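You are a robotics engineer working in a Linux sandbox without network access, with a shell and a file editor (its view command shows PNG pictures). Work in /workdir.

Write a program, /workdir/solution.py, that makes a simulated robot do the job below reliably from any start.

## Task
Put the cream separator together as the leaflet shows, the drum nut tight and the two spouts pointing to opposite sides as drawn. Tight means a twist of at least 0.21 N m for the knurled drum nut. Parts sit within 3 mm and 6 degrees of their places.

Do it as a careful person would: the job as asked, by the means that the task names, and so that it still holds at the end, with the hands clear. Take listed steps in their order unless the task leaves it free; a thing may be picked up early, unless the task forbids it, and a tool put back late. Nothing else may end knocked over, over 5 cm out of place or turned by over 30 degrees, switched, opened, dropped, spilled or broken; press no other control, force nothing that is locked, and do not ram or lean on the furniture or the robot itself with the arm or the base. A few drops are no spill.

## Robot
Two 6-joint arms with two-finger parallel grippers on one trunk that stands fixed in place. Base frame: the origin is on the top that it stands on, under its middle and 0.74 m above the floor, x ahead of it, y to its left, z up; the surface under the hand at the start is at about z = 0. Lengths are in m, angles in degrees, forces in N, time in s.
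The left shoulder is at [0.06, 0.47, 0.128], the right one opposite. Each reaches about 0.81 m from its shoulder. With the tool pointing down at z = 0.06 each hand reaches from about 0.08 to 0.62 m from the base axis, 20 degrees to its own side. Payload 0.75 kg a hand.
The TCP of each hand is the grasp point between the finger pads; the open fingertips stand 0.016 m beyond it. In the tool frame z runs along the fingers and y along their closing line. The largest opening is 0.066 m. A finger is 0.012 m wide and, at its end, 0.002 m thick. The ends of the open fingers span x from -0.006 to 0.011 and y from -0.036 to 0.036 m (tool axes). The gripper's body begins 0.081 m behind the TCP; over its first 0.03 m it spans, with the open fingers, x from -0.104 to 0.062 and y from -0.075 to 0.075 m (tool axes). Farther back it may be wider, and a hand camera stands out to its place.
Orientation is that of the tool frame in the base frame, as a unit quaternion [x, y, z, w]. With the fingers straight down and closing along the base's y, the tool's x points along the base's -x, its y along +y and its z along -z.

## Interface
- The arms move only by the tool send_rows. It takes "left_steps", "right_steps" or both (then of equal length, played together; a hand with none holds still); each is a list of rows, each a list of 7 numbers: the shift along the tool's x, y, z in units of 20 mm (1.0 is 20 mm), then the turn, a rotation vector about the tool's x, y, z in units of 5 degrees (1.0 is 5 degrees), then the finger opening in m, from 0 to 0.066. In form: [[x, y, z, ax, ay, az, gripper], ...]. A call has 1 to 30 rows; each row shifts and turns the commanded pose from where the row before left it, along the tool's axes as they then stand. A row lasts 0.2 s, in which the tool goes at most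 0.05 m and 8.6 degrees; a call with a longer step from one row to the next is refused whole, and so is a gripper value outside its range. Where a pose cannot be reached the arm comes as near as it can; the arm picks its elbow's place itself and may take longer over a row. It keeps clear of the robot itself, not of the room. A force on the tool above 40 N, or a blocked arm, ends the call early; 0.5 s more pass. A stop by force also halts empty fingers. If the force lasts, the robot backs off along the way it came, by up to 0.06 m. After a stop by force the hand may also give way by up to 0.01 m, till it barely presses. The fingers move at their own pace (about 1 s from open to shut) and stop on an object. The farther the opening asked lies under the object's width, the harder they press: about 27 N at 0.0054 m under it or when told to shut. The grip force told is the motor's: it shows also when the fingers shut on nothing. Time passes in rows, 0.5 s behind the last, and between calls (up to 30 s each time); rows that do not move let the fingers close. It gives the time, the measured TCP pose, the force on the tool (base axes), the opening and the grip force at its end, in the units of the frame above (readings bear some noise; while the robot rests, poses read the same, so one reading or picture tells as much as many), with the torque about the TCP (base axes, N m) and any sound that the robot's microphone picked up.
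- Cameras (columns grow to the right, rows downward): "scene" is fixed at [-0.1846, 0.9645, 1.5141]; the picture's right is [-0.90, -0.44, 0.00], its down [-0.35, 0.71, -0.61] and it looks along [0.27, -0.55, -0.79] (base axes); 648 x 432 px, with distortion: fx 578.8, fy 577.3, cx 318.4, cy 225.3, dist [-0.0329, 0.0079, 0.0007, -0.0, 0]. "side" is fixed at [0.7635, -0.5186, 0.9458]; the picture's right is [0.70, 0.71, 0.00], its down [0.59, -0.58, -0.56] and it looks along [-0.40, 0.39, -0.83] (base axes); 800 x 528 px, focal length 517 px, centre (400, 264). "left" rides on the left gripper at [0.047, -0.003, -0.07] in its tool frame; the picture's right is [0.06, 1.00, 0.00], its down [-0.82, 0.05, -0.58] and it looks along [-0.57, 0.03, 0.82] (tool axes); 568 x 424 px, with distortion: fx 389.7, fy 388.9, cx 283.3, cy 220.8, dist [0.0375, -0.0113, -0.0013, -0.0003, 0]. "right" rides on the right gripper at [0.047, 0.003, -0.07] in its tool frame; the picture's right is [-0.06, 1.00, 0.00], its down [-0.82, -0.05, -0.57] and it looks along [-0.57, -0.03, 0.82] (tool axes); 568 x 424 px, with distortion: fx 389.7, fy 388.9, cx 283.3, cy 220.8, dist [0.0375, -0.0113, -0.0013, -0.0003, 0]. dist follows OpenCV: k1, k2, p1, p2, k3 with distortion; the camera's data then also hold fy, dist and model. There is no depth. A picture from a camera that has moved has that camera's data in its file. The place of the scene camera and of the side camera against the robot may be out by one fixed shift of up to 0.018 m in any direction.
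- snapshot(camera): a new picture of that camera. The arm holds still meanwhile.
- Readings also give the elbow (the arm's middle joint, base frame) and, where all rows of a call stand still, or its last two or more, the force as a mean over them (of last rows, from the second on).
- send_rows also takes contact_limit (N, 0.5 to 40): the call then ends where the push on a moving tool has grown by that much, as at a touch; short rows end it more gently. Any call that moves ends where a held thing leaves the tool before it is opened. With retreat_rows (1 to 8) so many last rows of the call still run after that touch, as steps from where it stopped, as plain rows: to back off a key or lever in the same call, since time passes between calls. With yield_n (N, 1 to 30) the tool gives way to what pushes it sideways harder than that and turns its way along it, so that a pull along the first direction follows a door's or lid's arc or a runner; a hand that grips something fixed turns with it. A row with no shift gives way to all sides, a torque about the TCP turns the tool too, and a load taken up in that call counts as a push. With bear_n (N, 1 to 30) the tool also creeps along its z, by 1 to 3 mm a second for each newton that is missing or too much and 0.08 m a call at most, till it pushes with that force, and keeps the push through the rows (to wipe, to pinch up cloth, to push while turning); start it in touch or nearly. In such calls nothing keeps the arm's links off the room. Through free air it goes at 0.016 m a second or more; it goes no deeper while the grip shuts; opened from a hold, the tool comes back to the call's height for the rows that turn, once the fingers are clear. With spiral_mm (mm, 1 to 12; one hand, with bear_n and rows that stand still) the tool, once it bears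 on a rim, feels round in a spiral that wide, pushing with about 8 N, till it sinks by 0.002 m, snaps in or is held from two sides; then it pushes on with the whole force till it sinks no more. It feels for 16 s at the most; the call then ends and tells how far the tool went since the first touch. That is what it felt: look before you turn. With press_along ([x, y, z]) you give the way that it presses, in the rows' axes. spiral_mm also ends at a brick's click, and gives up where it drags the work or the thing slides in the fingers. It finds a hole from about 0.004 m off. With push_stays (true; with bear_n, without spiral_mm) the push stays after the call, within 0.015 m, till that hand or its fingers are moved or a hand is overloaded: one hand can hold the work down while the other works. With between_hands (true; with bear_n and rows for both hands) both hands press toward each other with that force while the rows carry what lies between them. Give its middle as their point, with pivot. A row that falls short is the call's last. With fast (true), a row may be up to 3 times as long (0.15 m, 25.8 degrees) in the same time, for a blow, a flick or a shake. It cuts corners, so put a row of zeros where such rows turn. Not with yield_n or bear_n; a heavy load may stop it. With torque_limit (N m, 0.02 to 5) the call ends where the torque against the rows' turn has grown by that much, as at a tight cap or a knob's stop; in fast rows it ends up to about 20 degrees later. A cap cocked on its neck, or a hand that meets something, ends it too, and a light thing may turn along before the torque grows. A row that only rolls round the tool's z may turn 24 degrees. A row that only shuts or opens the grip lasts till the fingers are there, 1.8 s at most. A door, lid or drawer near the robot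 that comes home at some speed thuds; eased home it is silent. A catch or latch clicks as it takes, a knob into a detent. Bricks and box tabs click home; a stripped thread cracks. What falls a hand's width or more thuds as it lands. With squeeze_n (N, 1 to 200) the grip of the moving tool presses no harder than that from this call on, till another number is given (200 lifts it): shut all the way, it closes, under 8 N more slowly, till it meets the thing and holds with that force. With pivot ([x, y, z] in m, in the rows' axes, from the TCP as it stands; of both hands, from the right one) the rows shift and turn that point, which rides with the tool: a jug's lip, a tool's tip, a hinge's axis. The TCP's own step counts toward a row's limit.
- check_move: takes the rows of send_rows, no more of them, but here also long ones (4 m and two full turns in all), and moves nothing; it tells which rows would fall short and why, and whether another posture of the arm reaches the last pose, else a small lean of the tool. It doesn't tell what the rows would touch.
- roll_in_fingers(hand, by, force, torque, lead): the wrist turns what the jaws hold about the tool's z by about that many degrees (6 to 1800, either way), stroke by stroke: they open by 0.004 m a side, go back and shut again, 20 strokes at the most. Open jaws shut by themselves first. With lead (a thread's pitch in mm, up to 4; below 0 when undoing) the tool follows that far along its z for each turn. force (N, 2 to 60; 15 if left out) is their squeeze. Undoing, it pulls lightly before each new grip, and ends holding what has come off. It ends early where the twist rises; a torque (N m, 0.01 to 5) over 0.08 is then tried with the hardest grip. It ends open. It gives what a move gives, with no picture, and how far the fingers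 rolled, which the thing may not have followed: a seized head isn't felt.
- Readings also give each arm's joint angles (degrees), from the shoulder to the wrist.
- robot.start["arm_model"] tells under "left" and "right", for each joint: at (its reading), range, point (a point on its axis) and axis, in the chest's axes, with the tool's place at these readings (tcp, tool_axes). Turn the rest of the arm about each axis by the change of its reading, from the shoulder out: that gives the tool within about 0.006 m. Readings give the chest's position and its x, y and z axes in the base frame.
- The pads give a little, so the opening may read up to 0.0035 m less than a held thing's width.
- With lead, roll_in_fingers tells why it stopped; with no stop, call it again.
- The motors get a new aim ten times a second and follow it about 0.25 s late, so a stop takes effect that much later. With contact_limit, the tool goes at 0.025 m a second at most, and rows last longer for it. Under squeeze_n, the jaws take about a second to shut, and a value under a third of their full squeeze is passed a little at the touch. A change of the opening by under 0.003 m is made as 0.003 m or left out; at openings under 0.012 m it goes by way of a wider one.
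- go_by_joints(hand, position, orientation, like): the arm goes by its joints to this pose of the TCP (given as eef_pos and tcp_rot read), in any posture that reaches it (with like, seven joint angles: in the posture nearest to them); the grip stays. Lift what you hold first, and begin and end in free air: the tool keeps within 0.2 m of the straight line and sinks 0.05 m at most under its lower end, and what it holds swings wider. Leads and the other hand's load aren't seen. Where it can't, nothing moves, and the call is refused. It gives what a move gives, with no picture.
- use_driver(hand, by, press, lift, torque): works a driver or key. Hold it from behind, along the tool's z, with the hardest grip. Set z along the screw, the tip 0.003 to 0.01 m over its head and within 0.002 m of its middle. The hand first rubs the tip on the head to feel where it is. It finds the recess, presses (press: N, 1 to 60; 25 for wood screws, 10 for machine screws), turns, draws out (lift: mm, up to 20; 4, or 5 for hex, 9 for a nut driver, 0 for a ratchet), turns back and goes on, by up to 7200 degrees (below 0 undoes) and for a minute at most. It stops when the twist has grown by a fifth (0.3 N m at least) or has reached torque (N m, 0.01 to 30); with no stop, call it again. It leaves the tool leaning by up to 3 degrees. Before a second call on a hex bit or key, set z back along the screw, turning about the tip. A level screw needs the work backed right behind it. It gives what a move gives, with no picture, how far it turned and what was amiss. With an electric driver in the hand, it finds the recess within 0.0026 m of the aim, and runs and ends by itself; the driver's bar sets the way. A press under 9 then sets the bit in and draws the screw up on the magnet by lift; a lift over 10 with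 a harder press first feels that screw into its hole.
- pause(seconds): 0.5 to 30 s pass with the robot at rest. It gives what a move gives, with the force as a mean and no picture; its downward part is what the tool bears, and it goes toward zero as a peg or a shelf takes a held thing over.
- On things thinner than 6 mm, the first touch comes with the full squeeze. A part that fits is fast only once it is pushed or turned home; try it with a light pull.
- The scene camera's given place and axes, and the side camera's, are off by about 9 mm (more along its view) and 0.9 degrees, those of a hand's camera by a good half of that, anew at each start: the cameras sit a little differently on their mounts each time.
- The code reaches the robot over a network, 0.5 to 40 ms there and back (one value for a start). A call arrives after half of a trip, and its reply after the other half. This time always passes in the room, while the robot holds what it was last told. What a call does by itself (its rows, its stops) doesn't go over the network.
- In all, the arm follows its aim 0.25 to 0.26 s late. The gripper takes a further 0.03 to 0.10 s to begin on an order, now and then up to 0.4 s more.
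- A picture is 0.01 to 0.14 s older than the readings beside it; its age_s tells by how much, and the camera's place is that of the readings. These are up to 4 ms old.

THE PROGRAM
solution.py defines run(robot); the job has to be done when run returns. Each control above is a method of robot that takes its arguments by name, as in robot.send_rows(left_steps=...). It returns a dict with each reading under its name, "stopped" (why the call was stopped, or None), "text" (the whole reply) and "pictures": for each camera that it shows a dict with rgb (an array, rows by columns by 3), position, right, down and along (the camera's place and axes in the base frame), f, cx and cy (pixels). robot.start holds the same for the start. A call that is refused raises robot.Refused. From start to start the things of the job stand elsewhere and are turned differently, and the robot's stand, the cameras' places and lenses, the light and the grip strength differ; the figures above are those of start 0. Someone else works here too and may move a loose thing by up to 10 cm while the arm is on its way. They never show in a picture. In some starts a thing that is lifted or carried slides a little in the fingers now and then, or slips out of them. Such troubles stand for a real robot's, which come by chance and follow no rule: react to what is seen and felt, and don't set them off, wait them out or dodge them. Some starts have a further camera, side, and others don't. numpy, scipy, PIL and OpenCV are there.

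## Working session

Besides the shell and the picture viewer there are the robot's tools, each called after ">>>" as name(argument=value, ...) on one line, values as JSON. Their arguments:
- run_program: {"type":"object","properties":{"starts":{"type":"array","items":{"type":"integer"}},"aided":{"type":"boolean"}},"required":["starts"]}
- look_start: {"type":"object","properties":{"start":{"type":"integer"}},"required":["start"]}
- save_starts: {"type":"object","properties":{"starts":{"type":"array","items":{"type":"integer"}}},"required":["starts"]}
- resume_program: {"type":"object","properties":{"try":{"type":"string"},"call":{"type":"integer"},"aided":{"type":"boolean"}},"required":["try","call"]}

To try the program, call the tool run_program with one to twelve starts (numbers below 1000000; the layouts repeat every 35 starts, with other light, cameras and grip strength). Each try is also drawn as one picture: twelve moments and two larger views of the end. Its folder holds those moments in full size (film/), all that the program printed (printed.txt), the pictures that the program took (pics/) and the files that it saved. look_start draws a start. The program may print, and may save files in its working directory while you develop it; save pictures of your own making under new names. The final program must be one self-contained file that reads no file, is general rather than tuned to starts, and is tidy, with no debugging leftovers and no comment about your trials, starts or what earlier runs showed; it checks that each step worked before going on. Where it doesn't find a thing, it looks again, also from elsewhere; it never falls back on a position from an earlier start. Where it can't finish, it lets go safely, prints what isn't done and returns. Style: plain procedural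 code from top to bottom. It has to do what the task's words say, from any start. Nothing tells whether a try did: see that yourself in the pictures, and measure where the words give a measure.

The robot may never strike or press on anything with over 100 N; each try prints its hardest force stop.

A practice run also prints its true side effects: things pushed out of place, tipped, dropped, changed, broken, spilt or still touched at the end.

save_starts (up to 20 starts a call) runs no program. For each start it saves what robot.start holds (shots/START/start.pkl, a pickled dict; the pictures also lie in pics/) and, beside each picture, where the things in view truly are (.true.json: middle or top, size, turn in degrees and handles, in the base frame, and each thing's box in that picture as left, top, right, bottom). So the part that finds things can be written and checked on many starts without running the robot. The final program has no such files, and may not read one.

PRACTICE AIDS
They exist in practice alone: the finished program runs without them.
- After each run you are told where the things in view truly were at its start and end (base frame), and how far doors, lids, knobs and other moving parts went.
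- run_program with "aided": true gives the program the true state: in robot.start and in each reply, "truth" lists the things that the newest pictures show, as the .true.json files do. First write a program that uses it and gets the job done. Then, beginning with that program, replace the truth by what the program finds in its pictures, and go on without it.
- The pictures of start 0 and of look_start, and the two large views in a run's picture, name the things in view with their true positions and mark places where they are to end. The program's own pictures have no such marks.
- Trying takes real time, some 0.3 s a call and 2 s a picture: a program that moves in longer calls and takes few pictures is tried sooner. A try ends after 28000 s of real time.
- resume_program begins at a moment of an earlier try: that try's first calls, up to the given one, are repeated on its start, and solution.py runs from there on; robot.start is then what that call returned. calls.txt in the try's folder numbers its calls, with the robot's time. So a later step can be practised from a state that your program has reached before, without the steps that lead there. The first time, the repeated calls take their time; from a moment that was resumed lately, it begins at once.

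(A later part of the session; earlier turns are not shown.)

```bash
cd /workdir; sed -n 381,700p src/70_handling.py; cat src/90_main.py
```

```text
def lower(w, arm, start, way):
    """Lowers the arm's aim by so much from this pose."""
    drive(w, arm, straight_path(arm, start, raised(start, -way), 3.5 + way / 12), False)


def press_down(w, arm, rows, **options):
    """Lets the hand sink until it bears lightly on what is under it."""
    send_poses(w, arm, [arm.command] * rows, press_along=(-tool_pose(arm)[2, :3]).tolist(), **options)


def put_in(w, arm, step):
    """Lowers the part in short stages, so that it does not press hard where it catches, and feels
    for the way in where it does. Tells whether it gets down."""
    end, aim = step.drop or -1.5, holding_at(w, arm, step, step.entry + 3)
    presses = [dict(rows=5, bear_n=2)] + [dict(rows=2, bear_n=5, spiral_mm=3)] * step.feel
    for stop in [stop for stop in (*(step.entry - np.array([4.5, 11, 17.5])), 6) if stop > end + 2.5] + [end]:
        way, enough = height_above(arm, step) - stop, max(stop, 0) + (3.5 if stop == step.drop else 2.3)
        if way > 1.5:
            lower(w, arm, aim, way)
            aim = raised(aim, -way)
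        for options in presses:
            check_grip(arm, step)
            if height_above(arm, step) > enough:
                press_down(w, arm, **options)
                aim = frame(tool_pose(arm)[:3, 3], aim[:3, :3])
        if height_above(arm, step) > enough:
            return False
    if step.name in ("bottom", "tap"):
        measure_hold(w, arm, step, snapshot(w, arm))
    return height_above(arm, step) < max(step.drop, 0) + 4


def swing(w, arm, step, grip, height, start, end):
    """Turns the hand about the machine's axis from one angle to another, the way that the thread
    leads from this height."""
    angles = start + (end - start) * eased(int(abs(end - start) / (7.8 * DEG) + 2.2))
    path = [joints_for(arm, seat_of(w, step, w.plan.seat_yaw + angle,
                                    height + PITCH * (angle - start) / (360 * DEG)) @ grip) for angle in angles]
    if any(q is None for q in path):
        raise Mishap("a turn is out of reach")
    drive(w, arm, path, arm.opening > 0)


def turn_nut(w, arm, step, height, stages):
    """One stroke on the nut, in so many stages. Gives the highest twist that is felt after one."""
    angles, twist = np.linspace(step.stroke / 2, -step.stroke / 2, stages + 1), 0.0
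    set_fingers(w, arm, 0, step.squeeze)
    for start, end in zip(angles, angles[1:]):
        swing(w, arm, step, w.plan.grip, height + PITCH * (start - angles[0]) / (360 * DEG), start, end)
        twist = max(twist, (-arm.twist - WRIST_FRICTION) / np.cos(w.plan.tilt))
        if twist > 1.4 * TIGHT:
            break
    set_fingers(w, arm, step.opening)
    renew_aim(w, arm)
    swing(w, arm, step, w.plan.grip, height - 0.5, end, angles[0])
    return twist


def screw_down(w, arm, step, nut):
    """Turns the nut on, stroke by stroke, until it sits on the hood and is tight. The fingers
    slip over its knurl before they can harm the thread."""
    def around(height):
        return seat_of(w, step, w.plan.seat_yaw + step.stroke / 2, height) @ w.plan.grip

    heights, twists, arm.opening = [nut.pose[2, 3] - step.seat], [0.0], step.opening
    travel(w, arm, around(heights[0] + rise_of(step)))
    glide(w, arm, around(heights[0]), 5)
    while max(twists) < 1.4 * TIGHT and sum(twist > 1.05 * TIGHT for twist in twists) < 3:
        settle(w, arm, around(heights[-1]), TIPS, 1.8, 1.5, 3)
        heights.append(measure_height(w, arm, step, nut, heights[-1]))
        if len(heights) > 9 and heights[-1] > heights[-9] - 1:
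            w.placed = None if heights[-1] > step.drop else nut
            raise Mishap("the nut does not get tight")
        stuck = len(heights) > 5 and heights[-1] > heights[-5] - 0.6
        twists.append(turn_nut(w, arm, step, heights[-1], 14 if heights[-1] < 0.9 or stuck else 1))
    height = measure_height(w, arm, step, nut, heights[-1])
    glide(w, arm, around(height + rise_of(step) + CLEAR), 7)
    if height > 2.5:
        raise Mishap("the nut is tight before it is down")
    nut.pose, nut.state = seat_of(w, step, 0, height), "seated"


def measure_height(w, arm, step, thing, height):
    """How far the part between the open fingers is above its place."""
    view, thing.pose = snapshot(w, arm), seat_of(w, step, w.plan.seat_yaw, height)
    study(w, view)
    fit = locate(view, thing.shape, thing.pose, 3)
    if not convincing(view, thing.shape, fit, 0.45):
        if height > step.drop:
            forget(w, thing)
            w.placed = None
        raise Mishap(f"the {step.name} is not seen")
    thing.pose = aligned(thing.pose, fit.pose)
    return fit.pose[2, 3] - step.seat


def let_go(w, arm, step):
    """Opens the fingers and lifts them off the part."""
    thing, pose = arm.held, tool_pose(arm)
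    thing.pose, thing.state, arm.held = pose @ arm.hold, "loose", None
    set_fingers(w, arm, min(step.width + (9 if step.wall else 14), WIDE))
    rise(w, arm, pose, rise_of(step) + CLEAR, True)
    return thing


def extent(thing):
    """How far from its origin a thing, or the rack under it, may take up the table."""
    form = thing.shape
    return (form.radius + 66 * ("spout" in thing.name) + 30 * ("disc" in thing.name or thing.name == "peg")
            + form.height * np.sin(lean_of(thing.pose)))


def free_spots(w, thing):
    """Where a part can be stood, each with a cost: on a bare peg for a disc, else on the table."""
    if "disc" in thing.name:
        return [(0.0, peg.pose[:3, 3] + Z * thing.shape.rest) for peg in w.fixtures
                if peg.name == "peg" and not any(overlap(peg, other) for other in present(w, thing))]
    spots = CELLS[(CELLS[:, 0] < w.leaflet.pose[0, 3] - 130) & (length(CELLS - MIDDLE) < 330)] * [1, 1, 0]
    gaps = np.min([length((spots - other.pose[:3, 3])[:, :2]) - extent(other)
                   for other in present(w, thing) + w.fixtures], axis=0) - extent(w.plan.thing)
    costs = (50 / np.maximum(gaps, 1)) ** 2 + (length(spots - MIDDLE) / 150) ** 2
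    return [(costs[index], spots[index]) for index in np.argsort(costs)[:25] if gaps[index] > 8]


def put_down(w, arm):
    """Sets the held part down at a free spot: upright if the grip allows it, else as it lay, and a
    spout turned the way that it is to point."""
    step, ways = w.plan.step, []
    lying = frame(rotation=w.plan.thing.pose[:3, :3])
    for awkward, stance in ((0, frame()), (40, raised(lying, -lowest(arm.held.shape, lying)))):
        for cost, spot in free_spots(w, arm.held):
            for yaw in span(180, 20) * DEG:
                pose = frame(spot, turn(yaw * Z)) @ stance @ invert(arm.hold)
                askew = 0.0 if step.yaw is None else wrap(yaw - step.yaw) / (20 * DEG)
                ways.append((arm, awkward + cost + askew ** 2, [raised(pose, rise_of(step) + CLEAR), pose, pose]))
    spot = easiest(w, ways, step.width + 14)[1][-1] @ arm.hold
    hold_at(w, arm, step, raised(spot, 35))
    glide(w, arm, raised(spot @ invert(arm.hold), 3), 5)
    press_down(w, arm, rows=5, bear_n=2)
    thing = let_go(w, arm, step)
    thing.pose, thing.turned = spot, step.yaw is not None


def look_at_seat(w, arm, step, thing, swing=0.0):
    """Measures a part that was let go on the machine. Gives a sighting if it is seen there."""
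    form, others = thing.shape, present(w, thing)
    seat = thing.pose = seat_of(w, step, w.plan.seat_yaw)
    view = look_closely(w, arm, thing, w.plan.place_yaw + swing, min(w.plan.tilt, 20 * DEG))
    study(w, view, mate_of(w, step))
    fit, w.measured = locate(view, form, seat, 3, others), arm
    if not convincing(view, form, fit, 0.6):
        poses = [moved(seat, height * Z, (x * DEG, y * DEG, 0))
                 for x, y, height in grid(span(24, 6), span(24, 6), np.arange(0, step.entry + 8, 10))]
        fit = best_fit(view, form, fit, poses, sight_shifts(view, seat, 8, 6), others)
    if not convincing(view, form, fit, 0.45) or (step.name == "disc" and fit.pose[2, 3] < step.seat - 2.3):
        return None
    thing.pose = aligned(seat, fit.pose)
    return make_sighting(view, thing, fit)


def astray(w, step, thing):
    """By what angle a spout points beside where the leaflet wants it."""
    return wrap(yaw_of(thing.pose) - yaw_of(w.base.pose) - step.yaw)


def in_place(w, step, thing):
    """Whether a part is on its seat."""
    miss = (thing.pose - seat_of(w, step, 0))[:3, 3]
    if step.name == "seal":
        return length(miss[:2]) < 1.1 and lean_of(thing.pose) < 2.5 * DEG
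    return length(miss[:2]) < 3 and abs(miss[2]) < 2.5 and lean_of(thing.pose) < 4 * DEG


def easiest(w, ways, opening, *but):
    """Of these ways, each an arm, a cost and the poses that it passes, the arm and poses that suit
    best. The last pose is the one that touches a part."""
    best = (np.inf, None, None)
    for arm, cost, poses in ways:
        cost += strain(arm, poses)
        if cost < best[0]:
            best = min(best, (cost + crowding(w, arm, poses[:-1], [opening], *but), arm, poses), key=lambda way: way[0])
    if best[1] is None:
        raise Mishap("a part cannot be put right")
    return take_turn(w, best[1]), best[2]


def push_to_middle(w, step, thing):
    """Pushes the seal off the step that it rides on, with the slanted back of a finger."""
    x, y = (thing.pose - seat_of(w, step, 0))[:2, 3]
    outside, ways = 39 + np.hypot(x, y), []
    for tilt, side, askew in grid((35 * DEG, 42 * DEG, 49 * DEG), (-1, 1), span(30, 15) * DEG):
        axes, yaw = pointing(0, tilt), np.arctan2(y, x) - side * 90 * DEG + askew
        poses = [seat_of(w, step, yaw) @ frame([0, side * radius, height] - axes @ (12.4, -side * 9.3, -2), axes)
                 for radius, height in ((outside, 24), (outside, 4), (27.5, 4))]
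        ways += [(arm, (askew / (12 * DEG)) ** 2, poses) for arm in w.arms.values()]
    arm, (over, beside, inside) = easiest(w, ways, 0, thing)
    set_fingers(w, arm, 0, 10)
    travel(w, arm, over)
    glide(w, arm, beside, 6)
    glide(w, arm, inside, 3, False)
    glide(w, arm, beside, 6, False)
    glide(w, arm, over, 6)
    park(w, arm)


def point_spout(w, step, thing):
    """Looks along a spout's channel and, while it points astray, leads it round between the fingers."""
    for _ in range(6):
        before, ways = thing.pose.copy(), []
        for tilt, askew in grid(np.arange(35, 66, 10) * DEG, span(20, 20) * DEG):
            axes = pointing(np.pi + askew, tilt)
            poses = [before @ frame([97, 0, thing.shape.box[0, 2] + 2] - axes @ (TIPS + back * Z), axes)
                     for back in (110, 45, 0, 0)]
            ways += [(arm, (askew / (12 * DEG)) ** 2, poses) for arm in w.arms.values()]
        arm, (far, near, astride, _) = easiest(w, ways, WIDE, thing)
        arm.opening = WIDE
        travel(w, arm, far)
        read_yaw(w, thing, study(w, snapshot(w, arm)))
        if abs(astray(w, step, thing)) < 2.5 * DEG:
            return
        found, spin = wrap(yaw_of(thing.pose) - yaw_of(before)), -np.clip(astray(w, step, thing), -15 * DEG, 15 * DEG)
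        if abs(found) < 15 * DEG and arm is w.working:
            travel(w, arm, turned_about(near, before[:3, 3], found * Z))
            glide(w, arm, turned_about(astride, before[:3, 3], found * Z), 6)
            set_fingers(w, arm, 21 if abs(astride[:3, 1] @ before[:3, 0]) < 0.1 else 27, 10)
            glide(w, arm, turned_about(astride, before[:3, 3], (found + spin) * Z), 2, False)
            set_fingers(w, arm, WIDE)
            glide(w, arm, turned_about(near, before[:3, 3], (found + spin) * Z), 8)
            thing.pose = moved(thing.pose, spin=spin * Z)
    raise Mishap(f"the {step.name} points astray")


def check_seat(w, step, thing):
    """Looks at a part that was let go, from another side too if it seems out of its place."""
    for swing in np.array([0, 0, 0, 0, 0] if step.name == "seal" else [0, 40]) * DEG:
        sighting = look_at_seat(w, w.working, step, thing, swing)
        view = w.views[-1]
        if sighting and step.yaw is not None:
            read_yaw(w, thing, view)
        if sighting and in_place(w, step, thing):
            thing.pose, thing.state = frame(thing.pose[:3, 3], turn(yaw_of(thing.pose) * Z)), "seated"
            view.sightings.append(sighting)
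            calibrate(w)
            if step.yaw is not None and abs(astray(w, step, thing)) > 3.5 * DEG:
                point_spout(w, step, thing)
            return
        if sighting and step.name == "seal":
            push_to_middle(w, step, thing)
    thing.turned, w.placed = step.yaw is not None, None
    if not sighting:
        forget(w, thing)
    raise Mishap(f"the {step.name} does not sit in its place")


def back_off(w):
    """After a mishap, lifts the working hand clear, with its part if it still has one. A part that
    has slipped out over the machine is looked for in its place first."""
    arm, step = w.working, w.plan.step
    if arm.held and not gripping(arm, step):
        arm.held.pose = tool_pose(arm) @ arm.hold
        if over_machine(w, arm) and not w.plan.aside:
            w.placed = arm.held
        else:
            forget(w, arm.held)
            arm.held = None
    if arm.held and arm.held is w.placed:
        let_go(w, arm, step)
    elif arm.held:
        lift(w, arm, step, 10)
    elif arm.opening < WIDE:
        set_fingers(w, arm, max(arm.opening, step.opening))
        rise(w, arm, tool_pose(arm), rise_of(step))


def fetch(w, step):
    """Gets a part for this step into a hand. One that has not gone in at four tries is taken anew."""
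    for _ in range(4):
        if not w.working.held:
            pick_up(w, next_plan(w, step))
        if not w.plan.aside and w.plan.tries < 4:
            return w.working
        put_down(w, w.working)
    raise Mishap(f"the {step.name} cannot be taken the right way")


def set_in(w, step):
    """Fetches a part and lets it go in its place, the nut at the start of its thread."""
    arm = fetch(w, step)
    w.plan.tries += 1
    bring(w, arm, step)
    if not put_in(w, arm, step):
        raise Mishap(f"the {step.name} does not go in")
    w.placed = arm.held
    if step.name == "nut":
        swing(w, arm, step, invert(arm.hold), height_above(arm, step) - 0.5, 0, -step.stroke / 2)
    let_go(w, arm, step)


def do_step(w, step):
    """Puts a part in its place and checks that it sits there."""
    if not w.placed:
        set_in(w, step)
    if step.name == "nut":
        screw_down(w, w.working, step, w.placed)
    else:
        check_seat(w, step, w.placed)
    w.stack.append(w.placed)
    w.placed = None
    forget_pictures(w)


# ---------------------------------------------------------------------------------------------
# The job

def wake(robot):
    fixtures = [make_thing("pole", frame())] + [make_thing("arm foot", frame(place * [1, 1, 0]))
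                                                for place in SHOULDER.values()]
    w = Record(robot=robot, arms={hand: make_arm(hand) for hand in HANDS}, working=None, things=[], views=[],
               fixtures=fixtures, floor=100.0, base=None, leaflet=None, last_seen={}, stack=[], plan=None,
               placed=None, measured=None)
    take_reading(w, robot.start)
    for hand, arm in w.arms.items():
        arm.command = read_pose(robot.start, hand)
        find_mount(arm, robot.start["pictures"][hand])
    return w


def persist(w, action, step):
    """Does something for a step of the leaflet, beginning anew after each mishap or broken fit."""
    for attempt in range(14):
        try:
            if attempt and w.plan:
                back_off(w)
            return action(w, step)
        except (Mishap, ValueError, IndexError) as trouble:
            reason = str(trouble)
    raise Mishap(reason)


def check_spout(w, step):
    point_spout(w, step, next(thing for thing in w.stack if thing.name == step.name))


def clear_hands(w):
    """Sets down what a hand still holds and takes the hands aside."""
    arm = w.working
    for action in (lambda: w.plan and back_off(w), lambda: arm.held and put_down(w, arm), lambda: park(w, arm)):
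        try:
            action()
        except Mishap as mishap:
            print(f"The {arm.hand} hand may not be clear: {mishap}.")


def run(robot):
    w = wake(robot)
    try:
        survey(w)
        for step in STEPS[len(w.stack):]:
            persist(w, do_step, step)
        for step in STEPS[:]:
            if step.yaw is not None:
                persist(w, check_spout, step)
        print("The cream separator is put together.")
    except Mishap as mishap:
        undone = dict.fromkeys(step.name for step in STEPS[len(w.stack):]) or ["the way the spouts point"]
        print(f"Stopped, since {mishap}. Not done: {', '.join(undone)}.")
    if w.working:
        clear_hands(w)
```

```bash
cd /workdir; cat dev/harness.py dev/e3.py dev/e5.py dev/t13.py dev/logs.py dev/build.sh
```

```text
# ===== practice harness (not part of the final program) =====
import pickle as _pickle, time as _time, traceback as _tb, os as _os, json as _json
np.set_printoptions(precision=2, suppress=True, linewidth=220)
_CFG = globals().get('_CFG', {})
_CFG.update(_CFG.get('per', {}).get(int(''.join(c for c in _os.environ.get('LAY', _os.getcwd().split('start')[-1]) if c.isdigit()) or -1), {}))
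class _Stop(BaseException): pass
_T0 = _time.time()
class _Logged:
    def __init__(s, robot, n=0):
        s._r = robot; s.start = robot.start; s.Refused = robot.Refused; s.n = n; s.t = robot.start.get('t', 0)
        s.log = [dict(n=n, name='start', args={}, r=s._strip(robot.start))]; s.last = robot.start
    def _strip(s, r):
        r = dict(r); r['pictures'] = {k: {a: b for a, b in v.items() if a != 'rgb'} for k, v in (r.get('pictures') or {}).items()}; return r
    def __getattr__(s, name):
        f = getattr(s._r, name)
        def call(**k):
            if _time.time() - _T0 > _CFG.get('limit', 11500): raise _Stop
            s.n += 1
            try: r = f(**k)
            except Exception as e:
                s.log.append(dict(n=s.n, name=name, args=k, r=None, err=str(e))); _note('REFUSED', name, str(e)[:200]); raise
            s.t = r.get('t', s.t); s.log.append(dict(n=s.n, name=name, args=k, r=s._strip(r)))
            if 't' in r: s.last = r
            head = r.get('text', '').split('t: ')[0].strip()
            if r.get('stopped') or (head and name != 'snapshot'): _note('  reply', name, (head or r['stopped'])[:300])
            for line in r.get('text', '').split('\n'):
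                if 'sound' in line.lower(): _note('  SOUND', line[:200])
            return r
        return call
    def save(s): _pickle.dump(s.log, open('log.pkl', 'wb'))
_R = None; _W = None
def _note(*a):
    open('notes.txt', 'a').write(f'{_R.n if _R else 0} {_R.t if _R else 0:.0f} ' + ' '.join(str(round(float(x), 2)) if isinstance(x, (float, np.floating)) else str(x) for x in a) + '\n')
def _wrap(name, after=None, before=None):
    if name not in globals(): return
    f = globals()[name]
    def g(*a, **k):
        b = before(*a, **k) if before else None
        r = f(*a, **k)
        if after: after(r, b, *a, **k)
        return r
    globals()[name] = g
def _pose(p): return f'{p[:3, 3]} lean {np.array([p[0, 2], p[1, 2]]) / DEG}'
def _overlay(w, view, extra=()):
    im = view.rgb[:, :, ::-1].copy()
    items = [(s.thing.shape, view.pose @ s.pose, f'{s.thing.name} {s.trust:.1f}', (0, 255, 0), s.thing) for s in view.sightings] + list(extra)
    for form, pose, label, col, th in items:
        px = project(view, visible_edges(view, form, pose, present(w, th) if th is not None else ())[0])
        for u in (px + .5).astype(int): im[u[1], u[0]] = col
        if len(px): u = tuple(px.mean(0).astype(int).tolist()); cv2.putText(im, label, (u[0] - 30, u[1]), 0, .4, (0, 0, 0), 3); cv2.putText(im, label, (u[0] - 30, u[1]), 0, .4, (0, 255, 255), 1)
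    _os.makedirs('ov', exist_ok=True); cv2.imwrite(f'ov/{view.n:04d}.jpg', im, [1, 88])
def _snap(view, b, w, arm):
    view.n, view.width = _R.n, arm.width; _os.makedirs('vw', exist_ok=True); cv2.imwrite(f'vw/{view.n:04d}.png', view.rgb[:, :, ::-1]); _overlay(w, view)
def _study(r, b, w, view, *a):
    _note('  view', view.n, view.arm.hand, 'play', view.play / DEG, ' '.join(f'{s.thing.name}:{s.trust:.2f}' + ('' if s.thing.state != 'seated' else str(((view.pose @ s.pose) - s.thing.pose)[:3, 3].round(1))) for s in view.sightings), 'missed', [t.name for t in present(w) if t.misses])
    _overlay(w, view)
def _held(ok, b, w, arm, step, view, *a):
    if not ok: _note('  held NOT SEEN', view.arm.hand); return
    fit = _FIT; view.held = (step.name, invert(view.pose) @ arm.held.pose)
    _note('  held', view.arm.hand, 'q %.2f share %.2f' % (fit.quality, fit.share), 'change', (arm.hold - b)[:3, 3], turn_between(b, arm.hold) / DEG, 'fit-hold', (view.pose @ _SIGHT.pose - arm.held.pose)[:3, 3], 'lean', arm.held.pose[:2, 2] / DEG, 'w', arm.width)
    _overlay(w, view, [(arm.held.shape, arm.held.pose, 'held', (255, 0, 255), arm.held)])
def _settle(r, b, w, arm, pose, point, *a):
    _note('  settle', _R.n - b[0], 'first', b[1], 'end', carry(tool_pose(arm), point) - carry(pose, point), turn_between(pose, tool_pose(arm)) / DEG)
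def _plan(p, b, w, step, thing, options):
    _note('PLAN', step.name, thing.state, thing.pose[:3, 3].round(), 'lean', round(lean_of(thing.pose) / DEG), p and (p.arm.hand, 'ASIDE' * p.aside, 'tilt', round(p.tilt / DEG), 'place', round(p.place_yaw / DEG), 'cost', round(float(p.cost), 1)), 'cpu', _time.process_time() - b)
def _save(w, tag):
    d = Record(**{**vars(w), 'robot': None}); keep = [(v, dict(vars(v))) for v in w.views]; forget_pictures(w)
    _os.makedirs('ck', exist_ok=True); _pickle.dump((_R.n, d), open(f'ck/{_R.n:04d}_{tag}.pkl'.replace(' ', ''), 'wb'))
    for v, k in keep: vars(v).update(k)
    _note('CHECKPOINT', tag, 'cpu', round(_time.process_time()), _time.strftime('%H:%M:%S'), 'MB', __import__('resource').getrusage(0).ru_maxrss // 1024); _R.save()
    if tag == _CFG.get('stop'): raise _Stop
def _surveyed(r, b, w):
    _note('SURVEY', len(w.views), 'missing', missing(w), '|'.join(f'{t.name} {t.pose[:2, 3].round()} h{t.hits:.1f}' + (f' yaw {yaw_of(t.pose) / DEG:.0f}' if t.turned else '') for t in present(w)), 'leaflet', w.fixtures[-1].pose[:2, 3].round(), round(np.arctan2(-w.fixtures[-1].pose[0, 1], w.fixtures[-1].pose[1, 1]) / DEG))
    _save(w, 'survey')
def _seat(s, b, w, arm, step, thing, *a):
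    _note('SEAT', step.name, bool(s) and round(_FIT.quality, 2), step.seat, _pose(moved(thing.pose, -w.base.pose[:3, 3])), 'mate', (mate_of(w, step).pose - w.base.pose)[:2, 3]); _overlay(w, w.views[-1], [(thing.shape, thing.pose, '', (255, 0, 255), thing)])
_wrap('snapshot', _snap); _wrap('study', _study); _wrap('survey', _surveyed); _wrap('look_at_seat', _seat); _wrap('push_to_middle', lambda *a: _note('  pushed'))
def _made(s, b, view, thing, fit):
    global _FIT, _SIGHT
    if thing.state in ('held', 'loose'): _FIT, _SIGHT = fit, s
_wrap('make_sighting', _made)
_wrap('turn_nut', lambda r, b, w, arm, step, h, n: _note('  NUT', h, n, 'twist', r))
_wrap('point_spout', lambda r, b, w, step, t: _note('  POINTED', step.name, yaw_of(t.pose) / DEG))
_wrap('clear_way', lambda r, b, *a: _time.process_time() - b > 1.5 and _note('  slow way', len(r), _time.process_time() - b), lambda *a: _time.process_time())
_wrap('put_down', lambda r, b, w, arm: _note('  PUT DOWN', w.things[-1].name, w.things[-1].pose[:3, 3].round()))
_wrap('fallen_fits', lambda r, b, w, v, name: _note('  FALLEN?', name, v.n, len(r), *[f'{f.pose[:3, 3].round()} {f.pose[:3, 2]} q{f.quality:.2f}' for f in r[:1]], 'cpu', _time.process_time() - b), lambda *a: _time.process_time())
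def _fallen(r, b, w, v, name):
    t = w.things[-1]
    if len(w.things) > b and t.state == 'loose': _note('  FALLEN', name, _pose(t.pose), 'axis', t.pose[:3, 2], 'low', lowest(t.shape, t.pose)); _overlay(w, w.views[-1], [(t.shape, t.pose, 'fallen', (255, 0, 255), t)])
_wrap('sight_fallen', _fallen, lambda w, *a: len(w.things))
_wrap('measure_hold', _held, lambda w, arm, *a: arm.hold.copy())
_wrap('find_yaw', lambda r, b, w, thing, views: _note('  yaw', thing.name, r, b / DEG, '->', yaw_of(thing.pose) / DEG), lambda w, thing, views: yaw_of(thing.pose))
_wrap('press_down', lambda r, b, w, arm, **k: _state(arm, _STEP, f'press {k}') if arm.held and not w.plan.aside else _note('  state press', carry(tool_pose(arm), TIPS)))
def _stepped(w, step, *a):
    global _STEP; _STEP = step
_wrap('settle', _settle, lambda w, arm, pose, point, *a: (_R.n, carry(tool_pose(arm), point) - carry(pose, point)))
_wrap('cheapest_plan', _plan, lambda *a: _time.process_time())
_wrap('set_fingers', lambda r, b, w, arm, *a: _note('  fingers', a, 'width', arm.width, 'force', _R.last[arm.hand + '_grip_force']))
def _state(arm, step, tag):
    p = tool_pose(arm) @ arm.hold
    _note('  state', tag, (p - seat_of(_W, step, 0))[:3, 3], 'yaw', yaw_of(p) / DEG, 'lean', p[:2, 2] / DEG, 'F', _R.last[arm.hand + '_force'], 'M', _R.last[arm.hand + '_moment'], 'w', arm.width)
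_wrap('lower', lambda r, b, w, arm, start, way: _state(arm, _STEP, f'lower {way:.1f}'))
_wrap('pick_up', lambda r, b, w, step: _save(w, f'hold{len(w.stack)}'))
_wrap('do_step', lambda r, b, w, *a: _save(w, f'done{len(w.stack)}'), _stepped)
_wrap('bring', lambda r, b, w, *a: _save(w, f'entry{len(w.stack)}'))
def _swung(r, b, w, arm, step, grip, height, start, end):
    want = seat_of(w, step, w.plan.seat_yaw + end, height + PITCH * (end - start) / (360 * DEG)) @ grip
    _note('  swing', round(start / DEG), round(end / DEG), r, 'twist', arm.twist, 'F', _R.last[arm.hand + '_force'], 'M', _R.last[arm.hand + '_moment'], 'w', arm.width, 'lag', turn_between(want, tool_pose(arm)) / DEG, (tool_pose(arm) - want)[:3, 3])
_wrap('swing', _swung)
_wrap('measure_height', lambda r, b, w, arm, step, thing, h: (_note('  height', h, '->', r, _pose(moved(thing.pose, -w.base.pose[:3, 3]))), _overlay(w, w.views[-1], [(thing.shape, thing.pose, '', (255, 0, 255), thing)])))
_mishap_init = lambda s, *a: (_note('MISHAP', *a), Exception.__init__(s, *a))[1]
Mishap.__init__ = _mishap_init
def _load(robot):
    n, w = _pickle.load(open(_CFG['resume'], 'rb')); w.robot = robot; robot.n = n
    for t in w.things + w.fixtures: t.shape = SHAPES[t.name]
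    vars(w).setdefault('last_seen', {}); vars(w).setdefault('leaflet', [t for t in w.fixtures if t.name == 'leaflet'][0]); vars(w).setdefault('placed', None)
    for h, a in w.arms.items():
        for k, v in vars(make_arm(h)).items(): vars(a).setdefault(k, v)
    return w
if 'only' in _CFG:
    class _Steps(list):
        def __getitem__(s, k): return [list(s)[i] for i in _CFG['only']][k] if isinstance(k, slice) else list(s)[k]
    STEPS = _Steps(STEPS)
def _woke(w, *a):
    global _W; _W = w
if _CFG.get('resume'): wake = _load; survey = lambda w: None
_wrap('wake', _woke)
_run = run
def run(robot):
    global _R
    _R = robot = _Logged(robot)
    try: globals().get('experiment', _run)(robot)
    except _Stop: pass
    except Exception: print(_tb.format_exc()[-700:]); _note(_tb.format_exc())
    finally:
        if _W is not None: _CFG['stop'] = None; _save(_W, 'end')
        print('calls', robot.n, 't', robot.t, 'cpu', round(_time.process_time()), 'steps', _W and len(_W.stack))
def persist(w, action, step):
    for attempt in range(_CFG.get('tries', 5)):
        try:
            if attempt and w.plan:
                _save(w, 'mishap'); back_off(w)
            return action(w, step)
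        except Mishap as mishap:
            reason = str(mishap)
            if 'not found' in reason: break
    _save(w, 'giveup')
    raise Mishap(reason)
_search = search
def search(w, found, unseen, limit): _search(w, found, unseen, limit if not w.floor == 0 else min(limit, _CFG.get('views', 8)))
# deliberate drops, to practise the recovery
_rng = np.random.default_rng(int(''.join(c for c in __import__('os').getcwd().split('start')[-1] if c.isdigit()) or 0))
mate_of = lambda w, step: w.base
hover_height = lambda w, step: max({'bottom': 80, 'seal': 167, 'distributor': 167, 'disc': 167, 'top disc': 167, 'hood': 167, 'nut': 167, 'skim spout': 168, 'cream spout': 168, 'chamber': 178, 'float': 190, 'bowl': 209, 'tap': 231}[step.name] - step.seat, step.entry) + 22
_search = search
def search(w, found, unseen, limit): _search(w, found, unseen, limit if not w.floor == 0 else min(limit, 4))
def experiment(robot):
    w = wake(robot); survey(w); import time; t0 = time.time()
    for k in _CFG['drop']:
        if time.time() - t0 > _CFG.get('wall', 1800): break
        step = STEPS[k]; _stepped(w, step); stage = 0
        for attempt in range(4):
            try:
                if attempt: _save(w, 'mishap'); back_off(w)
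                arm = fetch(w, step)
                if stage == 0:
                    if arm.lost: renew_aim(w, arm)
                    path = clear_way(w, arm, true_joints(arm), joints_for(arm, holding_at(w, arm, step, hover_height(w, step))))
                    n = int(_rng.integers(2, max(4, len(path) * 0.7))); opening = arm.width + 5
                    send = w.robot.send_rows
                    def once(**k):
                        key = arm.hand + '_steps'; rows = k[key][:n + 2]; rows[n][6] = rows[n + 1][6] = min(opening, 66) / 1000
                        del w.robot.send_rows; r = dict(send(**{key: rows})); r['stopped'] = 'DROPPED'; return r
                    w.robot.send_rows = once; stage = 1
                    try: drive(w, arm, path)
                    except Mishap: pass
                    _note('FALLEN drop', step.name, 'row', n, 'of', len(path), (tool_pose(arm) @ arm.hold)[:3, 3].round())
                    arm.held.pose = tool_pose(arm) @ arm.hold; forget(w, arm.held); arm.held = None; arm.opening = step.opening
                    raise Mishap('dropped')
                hold_at(w, arm, step, seat_of(w, step, w.plan.seat_yaw, hover_height(w, step)))
                _note('FALLEN recovered', step.name, w.plan.thing.state, w.plan.thing.pose[:3, 3].round()); put_down(w, arm)
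                t = w.things[-1]; ok = measure_anew(w, look_closely(w, arm, t, bearing_of(arm, t.pose[:3, 3]), 0), t); _note('FALLEN stands', ok, _pose(t.pose))
                if ok and lean_of(t.pose) < 4 * DEG: t.state, t.hits, t.pose = 'standing', 1.5, frame([*t.pose[:2, 3], t.shape.rest if 'disc' in t.name else 0], turn(yaw_of(t.pose) * Z))
                if 'disc' in t.name: w.fixtures = [f for f in w.fixtures if not overlap(f, t)]
                if t.name == 'seal': t.state = 'loose'
                break
            except Mishap as m:
                if 'not found' in str(m) or 'out of reach' in str(m): break
        if w.working.held: break
        _save(w, f'drop{k}'); forget_pictures(w)
"""usage: t13.py run view name x y : why fallen_fits does or does not find a part near x, y"""
import sys; sys.path.insert(0,'/workdir/dev')
from logs import *
def world(run,n):
    f=[f for f in sorted(glob.glob(f'/workdir/runs/{run}/ck/*.pkl')) if int(os.path.basename(f)[:4])>=n][0]
    w=load(f); v=[v for v in w.views if getattr(v,'n',0)==n][0]; revive(v,run)
    f0=[f for f in sorted(glob.glob(f'/workdir/runs/{run}/ck/*.pkl')) if int(os.path.basename(f)[:4])<n][-1]
    w.things=load(f0).things; return w,v
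if __name__=='__main__':
  ims=[]
  for spec in sys.argv[1:]:
    run,n,name,x,y=spec.split(','); w,view=world('023_start'+run,int(n)); at=np.array([float(x),float(y)])
    form,stances=SHAPES[name],[]; size,free=np.hypot(form.radius,form.height/2),unexplained(view,form.colour)
    for lean in np.arange(0,181,10)*DEG:
        for way in np.linspace(0,2*np.pi,int(36*np.sin(lean))+1,endpoint=False):
            pose=frame(rotation=turn(lean*np.array([np.cos(way),np.sin(way),0]))); stances.append(raised(pose,3-lowest(form,pose)))
    small=shrunk(view,free,min(0.07*view.pose[2,3]/size,1)); C=candidates(small,form,small.covered==0,stances)
    print(spec,len(C),'scale',small.size); F=[]
    for i,pose in enumerate(apart(form,C,24,8)):
        middle=carry(pose,Z*form.height/2)
        if length(middle[:2]-at)>50: continue
        leans=[turned_about(pose,middle,pose[:3,:3]@lean) for lean in grid(*[span(6,3)*DEG]*2,[0])]
        fit=best_fit(view,form,None,leans,sight_shifts(view,pose,0.12*size+2,20),present(w)); fit=fit and locate(view,form,fit.pose,4,present(w))
        if fit: print(' ',i,middle.round(),pose[:3,2],'->',fit.pose[:3,3].round(),fit.pose[:3,2],f'q{fit.quality:.2f} sh{fit.share:.2f} col{colour_share(view,form,fit):.2f} low{lowest(form,fit.pose):.0f} n{len(fit.pixels)}'); F.append(fit)
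    im=draw(view,[(f.pixels,'') for f in sorted(F,key=lambda f:-merit(f))[:1]],2); im[cv2.resize(free.astype(np.uint8),None,fx=2,fy=2)==0]//=2
    c=(project(view,np.r_[at,20][None])[0]*2).astype(int); c=np.clip(c,200,np.array(im.shape[1::-1])-200); ims.append(im[c[1]-200:c[1]+200,c[0]-200:c[0]+200])
  cv2.imwrite('/workdir/dev/v/a.png',np.hstack(ims))
import sys; sys.path.insert(0,'/workdir'); sys.path.insert(0,'/workdir/dev')
import glob,pickle
exec(''.join(open(f).read() for f in sorted(glob.glob('/workdir/src/*.py'))))
np.set_printoptions(precision=2,suppress=True,linewidth=220)
def trace(f):
    L=pickle.load(open(f+'/log.pkl','rb')); cmd={}; out=[]
    for l in L:
        a=l['args']
        if l['r'] is None: continue
        if l['name']=='go_by_joints':
            h=a['hand']; cmd[h]=frame(np.array(a['position'])*1000,Rotation.from_quat(a['orientation']).as_matrix()); out.append(dict(n=l['n'],h=h,aims=[unchain(h,cmd[h])],q=read_joints(l['r'],h),r=l['r'],args=a))
        if l['name']=='send_rows':
            for h in HANDS:
                if h+'_steps' in a:
                    aims=[]
                    for r in a[h+'_steps']:
                        cmd[h]=cmd.get(h,read_pose(L[0]['r'],h))@frame(np.array(r[:3])*20,turn(np.array(r[3:6])*5*DEG)); aims.append(unchain(h,cmd[h]))
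                    out.append(dict(n=l['n'],h=h,aims=aims,q=read_joints(l['r'],h),r=l['r'],args=a))
    return out
import json,os,time
from mont import mont
def picture(f):
    j=json.load(open(f[:-4]+'.json')); j['rgb']=cv2.imread(f)[:,:,::-1].copy(); return j
def draw(view,fits=(),scale=1,mask=True):
    im=cv2.resize(view.rgb[:,:,::-1],None,fx=scale,fy=scale,interpolation=cv2.INTER_CUBIC)
    if mask:
        cs,_=cv2.findContours(view.covered,cv2.RETR_LIST,cv2.CHAIN_APPROX_NONE); cv2.polylines(im,[(c*scale).astype(np.int32) for c in cs],True,(255,0,255))
    for f in fits:
        px,label=f[0],f[1]; col=f[2] if len(f)>2 else (0,255,0)
        for p in px:
            u=((p+.5)*scale).astype(int)
            if 0<=u[0]<im.shape[1] and 0<=u[1]<im.shape[0]: im[u[1],u[0]]=col
        if len(px) and label: u=tuple((px.mean(0)*scale).astype(int).tolist()); cv2.putText(im,label,(u[0]-30,u[1]),0,.45,(0,0,0),3); cv2.putText(im,label,(u[0]-30,u[1]),0,.45,(0,255,255),1)
    return im
def load(f):
    n,w=pickle.load(open(f,'rb'))
    for t in w.things + w.fixtures: t.shape = SHAPES[t.name]
    vars(w).setdefault('last_seen', {}); vars(w).setdefault('leaflet', [t for t in w.fixtures if t.name == 'leaflet'][0])
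    return w
def revive(v,*runs):
    f=[f for f in (f'/workdir/runs/{run}/vw/{v.n:04d}.png' for run in runs) if os.path.exists(f)][0]
    v.rgb=cv2.imread(f)[:,:,::-1].copy(); v.light=v.directions=v.colours=None
    v.covered=finger_cover(v,Record(mount=v.arm.mount,width=getattr(v,'width',66))); return v
def zoom(view,items,scale=3,box=None):
    im=cv2.resize(view.rgb[:,:,::-1],None,fx=scale,fy=scale,interpolation=cv2.INTER_CUBIC)
    im=(255*(im/255.)**0.7).astype(np.uint8)
    for px,col in items:
        for p in px: cv2.circle(im,tuple((((p+.5)*scale-.5)*16).round().astype(int).tolist()),20,col,-1,cv2.LINE_AA,4)
    if box is None:
        a=np.vstack([px for px,_ in items]); box=np.r_[np.maximum(a.min(0)-25,0),a.max(0)+25]
    b=(np.array(box)*scale).astype(int); return im[b[1]:b[3],b[0]:b[2]]
#!/bin/bash
# usage: dev/build.sh "dict(stop='done1', resume='...')" [extra.py]
cd /workdir; (cat src/*.py; echo; echo "_CFG = ${1:-dict()}"; cat $2 dev/harness.py) > solution.py; python -m py_compile solution.py
```

```bash
cd /workdir; cat dev/fake.py; ls runs; ls runs/023* | head -40
```

```text
"""Offline stand-in for the robot (own renderer, no physics), for testing the program's logic."""
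import sys, os, pickle, shutil, json
sys.path.insert(0, '/workdir/dev')
import glob
os.environ['LAY'] = sys.argv[1]
_CFG = eval(os.environ.get('CFG', 'dict()'))
exec(''.join(open(f).read() for f in sorted(glob.glob('/workdir/src/*.py'))) + (open(os.environ['EXTRA']).read() if 'EXTRA' in os.environ else '') + open('/workdir/dev/harness.py').read())
COL = dict(red=(150, 35, 35), white=(225, 225, 225), black=(40, 40, 42), yellow=(200, 165, 40), blue=(50, 110, 190), orange=(235, 115, 35))
def quads(form):
    Q = []; a = np.linspace(0, 2 * np.pi, 41); c = np.c_[np.cos(a), np.sin(a), 0 * a]
    P = form.profile
    for p0, p1 in zip(P, P[1:]):
        L = np.linspace(p0, p1, int(length(p1 - p0) / 12) + 2)
        for (r0, z0), (r1, z1) in zip(L, L[1:]):
            A, B = c * r0 + z0 * Z, c * r1 + z1 * Z; Q.append(np.stack([A[:-1], A[1:], B[1:], B[:-1]], 1))
    return np.concatenate(Q)
def boxq(lo, hi):
    g = grid(*zip(lo, hi)); return g[[[0, 1, 3, 2], [4, 6, 7, 5], [0, 4, 5, 1], [2, 3, 7, 6], [0, 2, 6, 4], [1, 5, 7, 3]]]
class Fake:
    class Refused(Exception): pass
    def __init__(s, lay, seed=0):
        s.rng = np.random.default_rng(seed); s.t = 0; s.tight = 0; s.held_rows = 0; s.drops = eval(os.environ.get('DROPS', '{}')); s.things = []; s.arms = {}; s.seated = []; s.worst = (99, None)
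        for n, x, y, yaw in lay['things']:
            t = make_thing(n, frame([x, y, SHAPES[n].rest], turn(yaw * DEG * Z))); t.q = quads(t.shape); s.things.append(t)
            if 'spout' in n:
                e = np.array(MARKS[n], float); t.q = np.concatenate([t.q, [[e[0][0], e[0][1], e[1][1], e[1][0]], [e[3][0], e[3][1], e[2][1], e[2][0]], [e[2][0], e[2][1], e[0][1], e[0][0]] - 7 * Z]])
            if n == 'seal':
                k = make_thing('seal stand', t.pose @ frame([0, 0, -16])); k.q = np.concatenate([boxq((-36, -40, 0), (36, 40, 6))]); k.low = True; s.things.append(k)
        x, y, yaw = lay['leaflet']; t = make_thing('leaflet', frame([x, y, 0], turn(yaw * DEG * Z) @ LEAFLET_LEAN))
        t.q = np.array([[(0, a, b), (0, a, b + 29), (0, a + 42, b + 29), (0, a + 42, b)] for a in range(-210, 210, 42) for b in range(0, 290, 29)], float); s.things.append(t)
        s.base = s.things[[t.name for t in s.things].index('base')]
        S = pickle.load(open('/workdir/shots/0/start.pkl', 'rb'))
        for h in HANDS:
            a = make_arm(h); a.read = read_joints(S, h); a.command = chain(h, a.read)[0]; a.offsets = s.rng.normal(0, 1.8, 6) * DEG
            a.pic = {k: v for k, v in S['pictures'][h].items() if k != 'rgb'}; a.told_mount = invert(a.command) @ make_view(S['pictures'][h]).told
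            a.mount = moved(a.told_mount, s.rng.normal(0, 3, 3), s.rng.normal(0, .2, 3) * DEG); a.trail = s.rng.normal(0, .08, 6) * DEG * np.ones((2, 1)); s.arms[h] = a
        s.start = s.reply(); s.start['pictures'] = {h: s.picture(h) for h in HANDS}
    def picture(s, h):
        a = s.arms[h]; told = chain(h, a.read)[0] @ a.told_mount; p = dict(a.pic, position=told[:3, 3] / 1000, right=told[:3, 0], down=told[:3, 1], along=told[:3, 2], rgb=np.zeros((424, 568, 3), np.uint8))
        v = make_view(p); v.pose = tool_pose(a) @ a.mount; eye = v.pose[:3, 3]; im = np.full((424 * 3, 568 * 3, 3), 128, np.uint8); Q = []; C = []; D = []
        for t in s.things:
            q = carry(t.pose, t.q); n = unit(np.cross(q[:, 2] - q[:, 0], q[:, 3] - q[:, 1])); ok = (local(v.pose, q)[..., 2].min(1) > 15) & ((n * (eye - q[:, 0])).sum(1) > 0)
            Q.append(q[ok]); C.append(np.outer(.7 + .28 * n[ok] @ unit(np.array([.3, .2, 1])), COL[t.shape.colour])); D.append(length(q[ok].mean(1) - eye) + 200 * hasattr(t, 'low'))
        Q, C, D = map(np.concatenate, (Q, C, D)); px = project(v, Q); ok = (px.max(1) > 0).all(1) & (px.min(1) < v.size).all(1) & (np.abs(px).max((1, 2)) < 1500)
        px = (((px + .5) * 3 - .5) * 16).round().astype(np.int32)
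        for i in np.flatnonzero(ok)[np.argsort(-D[ok])]: cv2.fillConvexPoly(im, px[i], C[i].tolist(), 8, 4)
        v.pose = a.mount; c = finger_corners(a.width)
        for side in (1, -1): cv2.fillPoly(im, [(((project(v, np.vstack([c[0] + [[0, 60, -40], [3, 60, -14], [3, 6.3, -14]], c, c[-1] + [[-9, 2.5, -24], [0, 60, -24]]]) * [1, side, 1]) + .5) * 3 - .5) * 16).round().astype(np.int32)], (30, 30, 30), 8, 4)
        im = cv2.GaussianBlur(cv2.resize(im, (568, 424), interpolation=cv2.INTER_AREA), (0, 0), .6)
        p['rgb'] = np.clip(im + s.rng.normal(0, 1.5, im.shape), 0, 255).astype(np.uint8); return p
    def reply(s, stopped=None):
        r = dict(t=round(s.t, 1), stopped=stopped, text='', pictures={})
        for h, a in s.arms.items():
            p = chain(h, a.read)[0]; j = a.read / DEG * JOINT_SIGNS[h]
            r.update({h + '_eef_pos': p[:3, 3] / 1000, h + '_tcp_rot': Rotation.from_matrix(p[:3, :3]).as_quat(), h + '_force': [0, 0, 0], h + '_moment': [0, 0, .5 * s.tight], h + '_gripper_width': a.width / 1000, h + '_grip_force': 0, h + '_joint angles': np.r_[j[:2], 0, j[2:]]})
        return r
    def snapshot(s, camera): return dict(pictures={camera: s.picture(camera) if camera != 'scene' else pickle.load(open(f'/workdir/shots/{sys.argv[1]}/start.pkl', 'rb'))['pictures']['scene']})
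    def follow(s, a):
        aim = unchain(a.hand, a.command); assert aim is not None and (aim > JOINT_RANGE[0]).all() and (aim < JOINT_RANGE[1]).all(), ('unreachable aim', aim)
        back, forth = trailing(a, aim); q = np.clip(a.read, aim - forth, aim - back); a.read = q + (q != a.read) * s.rng.normal(0, .04, 6) * DEG
        if a.held: a.held.pose = tool_pose(a) @ a.hold
        W = Record(things=[t for t in s.things if t.name != 'seal stand'], fixtures=[], floor=-5, arms={h: Record(held=None) for h in HANDS})
        near = [t for t in s.things if length(t.pose[:2, 3] - carry(tool_pose(a), TIPS)[:2]) < t.shape.radius + 3]
        g = room(W, a, [true_joints(a)], load_points(a) if not s.base in near else hand_points(a.width, False), *[t for t in near if t.state == 'standing' or a.held is None])[0]
        if g < s.worst[0]: s.worst = (round(float(g), 1), _R.n)
    def go_by_joints(s, hand, position, orientation, like=None):
        a = s.arms[hand]; a.command = frame(1000 * np.array(position), Rotation.from_quat(orientation).as_matrix()); s.follow(a); s.t += 1; return s.reply()
    def step_of(s, t): return [k for k in STEPS if k.name == t.name][sum(u.name == t.name for u in s.seated if u is not t) if t.name == 'disc' else 0]
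    def send_rows(s, left_steps=None, right_steps=None, **k):
        a = s.arms['left' if left_steps else 'right']; rows = left_steps or right_steps; assert len(rows) <= 30; s.t += .5
        for i, r in enumerate(rows):
            assert length(np.array(r[:3])) <= 2.5 and length(np.array(r[3:6])) <= 1.72; old = a.read
            a.command = a.command @ frame(np.array(r[:3]) * 20, turn(np.array(r[3:6]) * 5 * DEG)); s.follow(a); s.t += .2 + (len(rows) == 1)
            want = r[6] * 1000; tips = carry(tool_pose(a), TIPS)
            if a.held and a.held.name == 'nut' and want > a.width and length((a.held.pose - s.base.pose)[:2, 3]) < 5:
                t = a.held; a.held = None; t.pose = frame([*s.base.pose[:2, 3], max(154.4, min(t.pose[2, 3], 163) - 1.2)]); s.tight = t.pose[2, 3] < 154.5; t.state = 'seated'
            if a.held and want > a.width:
                t = a.held; a.held = None; t.state = 'standing'; off = length((t.pose - s.base.pose)[:2, 3])
                if off < 5: t.pose = frame([*s.base.pose[:2, 3], s.step_of(t).seat], turn(yaw_of(t.pose) * Z)); t.state = 'seated'; s.seated += [t] * (not any(t is u for u in s.seated))
                else: print('put down', t.name, t.pose[:3, 3], lean_of(t.pose) / DEG); t.pose = frame([*t.pose[:2, 3], 20.7 * ('disc' in t.name)], turn(yaw_of(t.pose) * Z))
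            if not a.held and want == 0:
                for t in s.things:
                    if any(k.name == t.name for k in STEPS):
                        st = s.step_of(t); p = local(t.pose, tips)
                        if abs(length(p[:2]) - st.wall) < 6 and abs(p[2] - st.tips) < 7 and (not a.held or t.pose[2, 3] > a.held.pose[2, 3]): a.held, a.hold, a.width = t, invert(tool_pose(a)) @ t.pose, st.width - 1
            if a.held and a.held.name in s.drops and s.held_rows >= 10:
                t, a.held, a.width = a.held, None, 0; lean = s.drops.pop(t.name) * DEG; way = s.rng.uniform(0, 7); t.state = 'standing'
                for _ in range(999):
                    at = t.pose[:3, 3] * [1, 1, 0] + s.rng.normal(0, 60, 3) * [1, 1, 0]
                    if all(length((at - u.pose[:3, 3])[:2]) > u.shape.radius + t.shape.radius + t.shape.height * np.sin(lean) + 5 for u in s.things if u is not t) and 140 < at[0] < 500: break
                p = frame(at, turn(lean * np.array([np.cos(way), np.sin(way), 0]))); t.pose = raised(p, -lowest(t.shape, p)); _note('FAKE DROP', t.name, t.pose[:3, 3], t.pose[:3, 2]); return s.reply('the held thing left the tool')
            s.held_rows = s.held_rows + 1 if a.held else 0
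            if not a.held: a.width = want
            elif length((a.held.pose - s.base.pose)[:2, 3]) < 5 and a.held.pose[2, 3] < s.step_of(a.held).seat - .3:
                d = s.step_of(a.held).seat - a.held.pose[2, 3]; a.read = unchain(a.hand, raised(chain(a.hand, a.read)[0], d)); a.held.pose = tool_pose(a) @ a.hold
                if 'contact_limit' in k:
                    a.command[2, 3] = chain(a.hand, a.read)[0][2, 3]; return s.reply(f"stopped in row {i + 1}: the force on the tool changed by as much as was asked; the commanded pose now lies on the row's line")
        return s.reply()
if __name__ == '__main__':
    LAY = json.load(open('/workdir/dev/layouts.json'))
    for k in sys.argv[1:]:
        d = f'/tmp/fake{k}'; shutil.rmtree(d, ignore_errors=True); os.makedirs(d); os.chdir(d); f = Fake(LAY[k], int(k)); run(f); print(k, 'closest', f.worst)
002_start1
004_start0
005_start0
006_start0
006_start105
006_start35
006_start70
007_start0
007_start1
007_start2
008_start0
008_start13
008_start16
008_start18
008_start25
008_start30
009_start1
010_start0
011_start0
012_start0
013_start0
014_start0
015_start0
016_start0
016_start13
017_start0
017_start13
017_start16
017_start30
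018_start0
019_start10
019_start3
019_start4
019_start5
019_start6
019_start7
019_start8
019_start9
020_start11
020_start12
020_start14
020_start15
020_start17
020_start19
020_start20
020_start21
020_start22
020_start23
020_start24
020_start26
021_start17
022_start27
022_start28
022_start29
022_start31
022_start32
022_start33
022_start34
022_start36
022_start37
022_start38
022_start39
022_start40
023_start43
023_start44
023_start45
023_start46
023_start47
023_start48
023_start49
023_start50
023_start51
023_start52
023_start63
023_start71
runs/023_start43:
calls.txt
ck
film
film.png
log.pkl
notes.txt
ov
pics
printed.txt
solution.py
vw

runs/023_start44:
calls.txt
ck
film
film.png
log.pkl
notes.txt
ov
pics
printed.txt
solution.py
vw

runs/023_start45:
calls.txt
ck
film
film.png
log.pkl
notes.txt
ov
pics
printed.txt
solution.py
vw

runs/023_start46:
```

```bash
cd /workdir; for r in runs/019_* runs/020_* runs/021_* runs/022_* runs/023_*; do grep -H -n -i "left the tool\|left the grip\|held thing\|not in the fingers" $r/notes.txt | cut -c1-230; done | head -40; echo; for r in runs/019_* runs/020_* runs/021_* runs/022_*; do echo -n "$(basename $r):$(grep -c 'CHECKPOINT hold' $r/notes.txt) "; done
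```

```text
runs/020_start11/notes.txt:225:247 514   reply send_rows stopped in row 17 (right hand): the held thing left the tool; the commanded pose is now the measured one
runs/020_start11/notes.txt:226:247 514 MISHAP stopped in row 17 (right hand): the held thing left the tool; the commanded pose is now the measured one
runs/020_start15/notes.txt:204:228 488   reply send_rows stopped in row 10 (right hand): the held thing left the tool; the commanded pose is now the measured one
runs/020_start15/notes.txt:205:228 488 MISHAP stopped in row 10 (right hand): the held thing left the tool; the commanded pose is now the measured one
runs/020_start17/notes.txt:278:314 611   reply send_rows stopped in row 14 (left hand): the held thing left the tool; the commanded pose is now the measured one
runs/020_start17/notes.txt:279:314 611 MISHAP stopped in row 14 (left hand): the held thing left the tool; the commanded pose is now the measured one
runs/020_start19/notes.txt:102:152 271   reply send_rows stopped in row 7 (right hand): the held thing left the tool; the commanded pose is now the measured one
runs/020_start19/notes.txt:103:152 271 MISHAP stopped in row 7 (right hand): the held thing left the tool; the commanded pose is now the measured one
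runs/020_start19/notes.txt:130:186 339   reply send_rows stopped in row 1 (left hand): the held thing left the tool; the commanded pose is now the measured one
runs/020_start19/notes.txt:131:186 339 MISHAP stopped in row 1 (left hand): the held thing left the tool; the commanded pose is now the measured one
runs/020_start23/notes.txt:31:56 102   reply send_rows stopped in row 11 (right hand): the held thing left the tool; the commanded pose is now the measured one
runs/020_start23/notes.txt:32:56 102 MISHAP stopped in row 11 (right hand): the held thing left the tool; the commanded pose is now the measured one
runs/022_start33/notes.txt:471:517 920   reply send_rows stopped in row 5 (right hand): the held thing left the tool; the commanded pose is now the measured one
runs/022_start33/notes.txt:472:517 920 MISHAP stopped in row 5 (right hand): the held thing left the tool
runs/022_start34/notes.txt:534:586 1075   reply send_rows stopped in row 7 (right hand): the held thing left the tool; the commanded pose is now the measured one
runs/022_start34/notes.txt:535:586 1075 MISHAP stopped in row 7 (right hand): the held thing left the tool
runs/022_start38/notes.txt:132:190 355   reply send_rows stopped in row 2 (left hand): the held thing left the tool; the commanded pose is now the measured one
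runs/022_start38/notes.txt:173:234 502   reply send_rows stopped in row 2 (left hand): the held thing left the tool; the commanded pose is now the measured one
runs/022_start38/notes.txt:204:264 580   reply send_rows stopped in row 2 (left hand): the held thing left the tool; the commanded pose is now the measured one
runs/023_start46/notes.txt:199:261 507 MISHAP the cream spout is not in the fingers
runs/023_start48/notes.txt:41:62 131   reply send_rows stopped in row 7 (right hand): the held thing left the tool; the commanded pose is now the measured one
runs/023_start48/notes.txt:42:62 131 MISHAP stopped in row 7 (right hand): the held thing left the tool
runs/023_start49/notes.txt:118:158 369 MISHAP the disc is not in the fingers
runs/023_start71/notes.txt:124:176 390   reply send_rows stopped in row 1 (left hand): the held thing left the tool; the commanded pose is now the measured one
runs/023_start71/notes.txt:125:176 390 MISHAP stopped in row 1 (left hand): the held thing left the tool

019_start10:6 019_start3:12 019_start4:12 019_start5:1 019_start6:0 019_start7:12 019_start8:6 019_start9:6 020_start11:4 020_start12:0 020_start14:2 020_start15:4 020_start17:4 020_start19:5 020_start20:6 020_start21:6 020_start22:7 020_start23:1 020_start24:5 020_start26:4 021_start17:0 022_start27:14 022_start28:1 022_start29:20 022_start31:15 022_start32:16 022_start33:21 022_start34:19 022_start36:0 022_start37:19 022_start38:8 022_start39:20 022_start40:20 
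```

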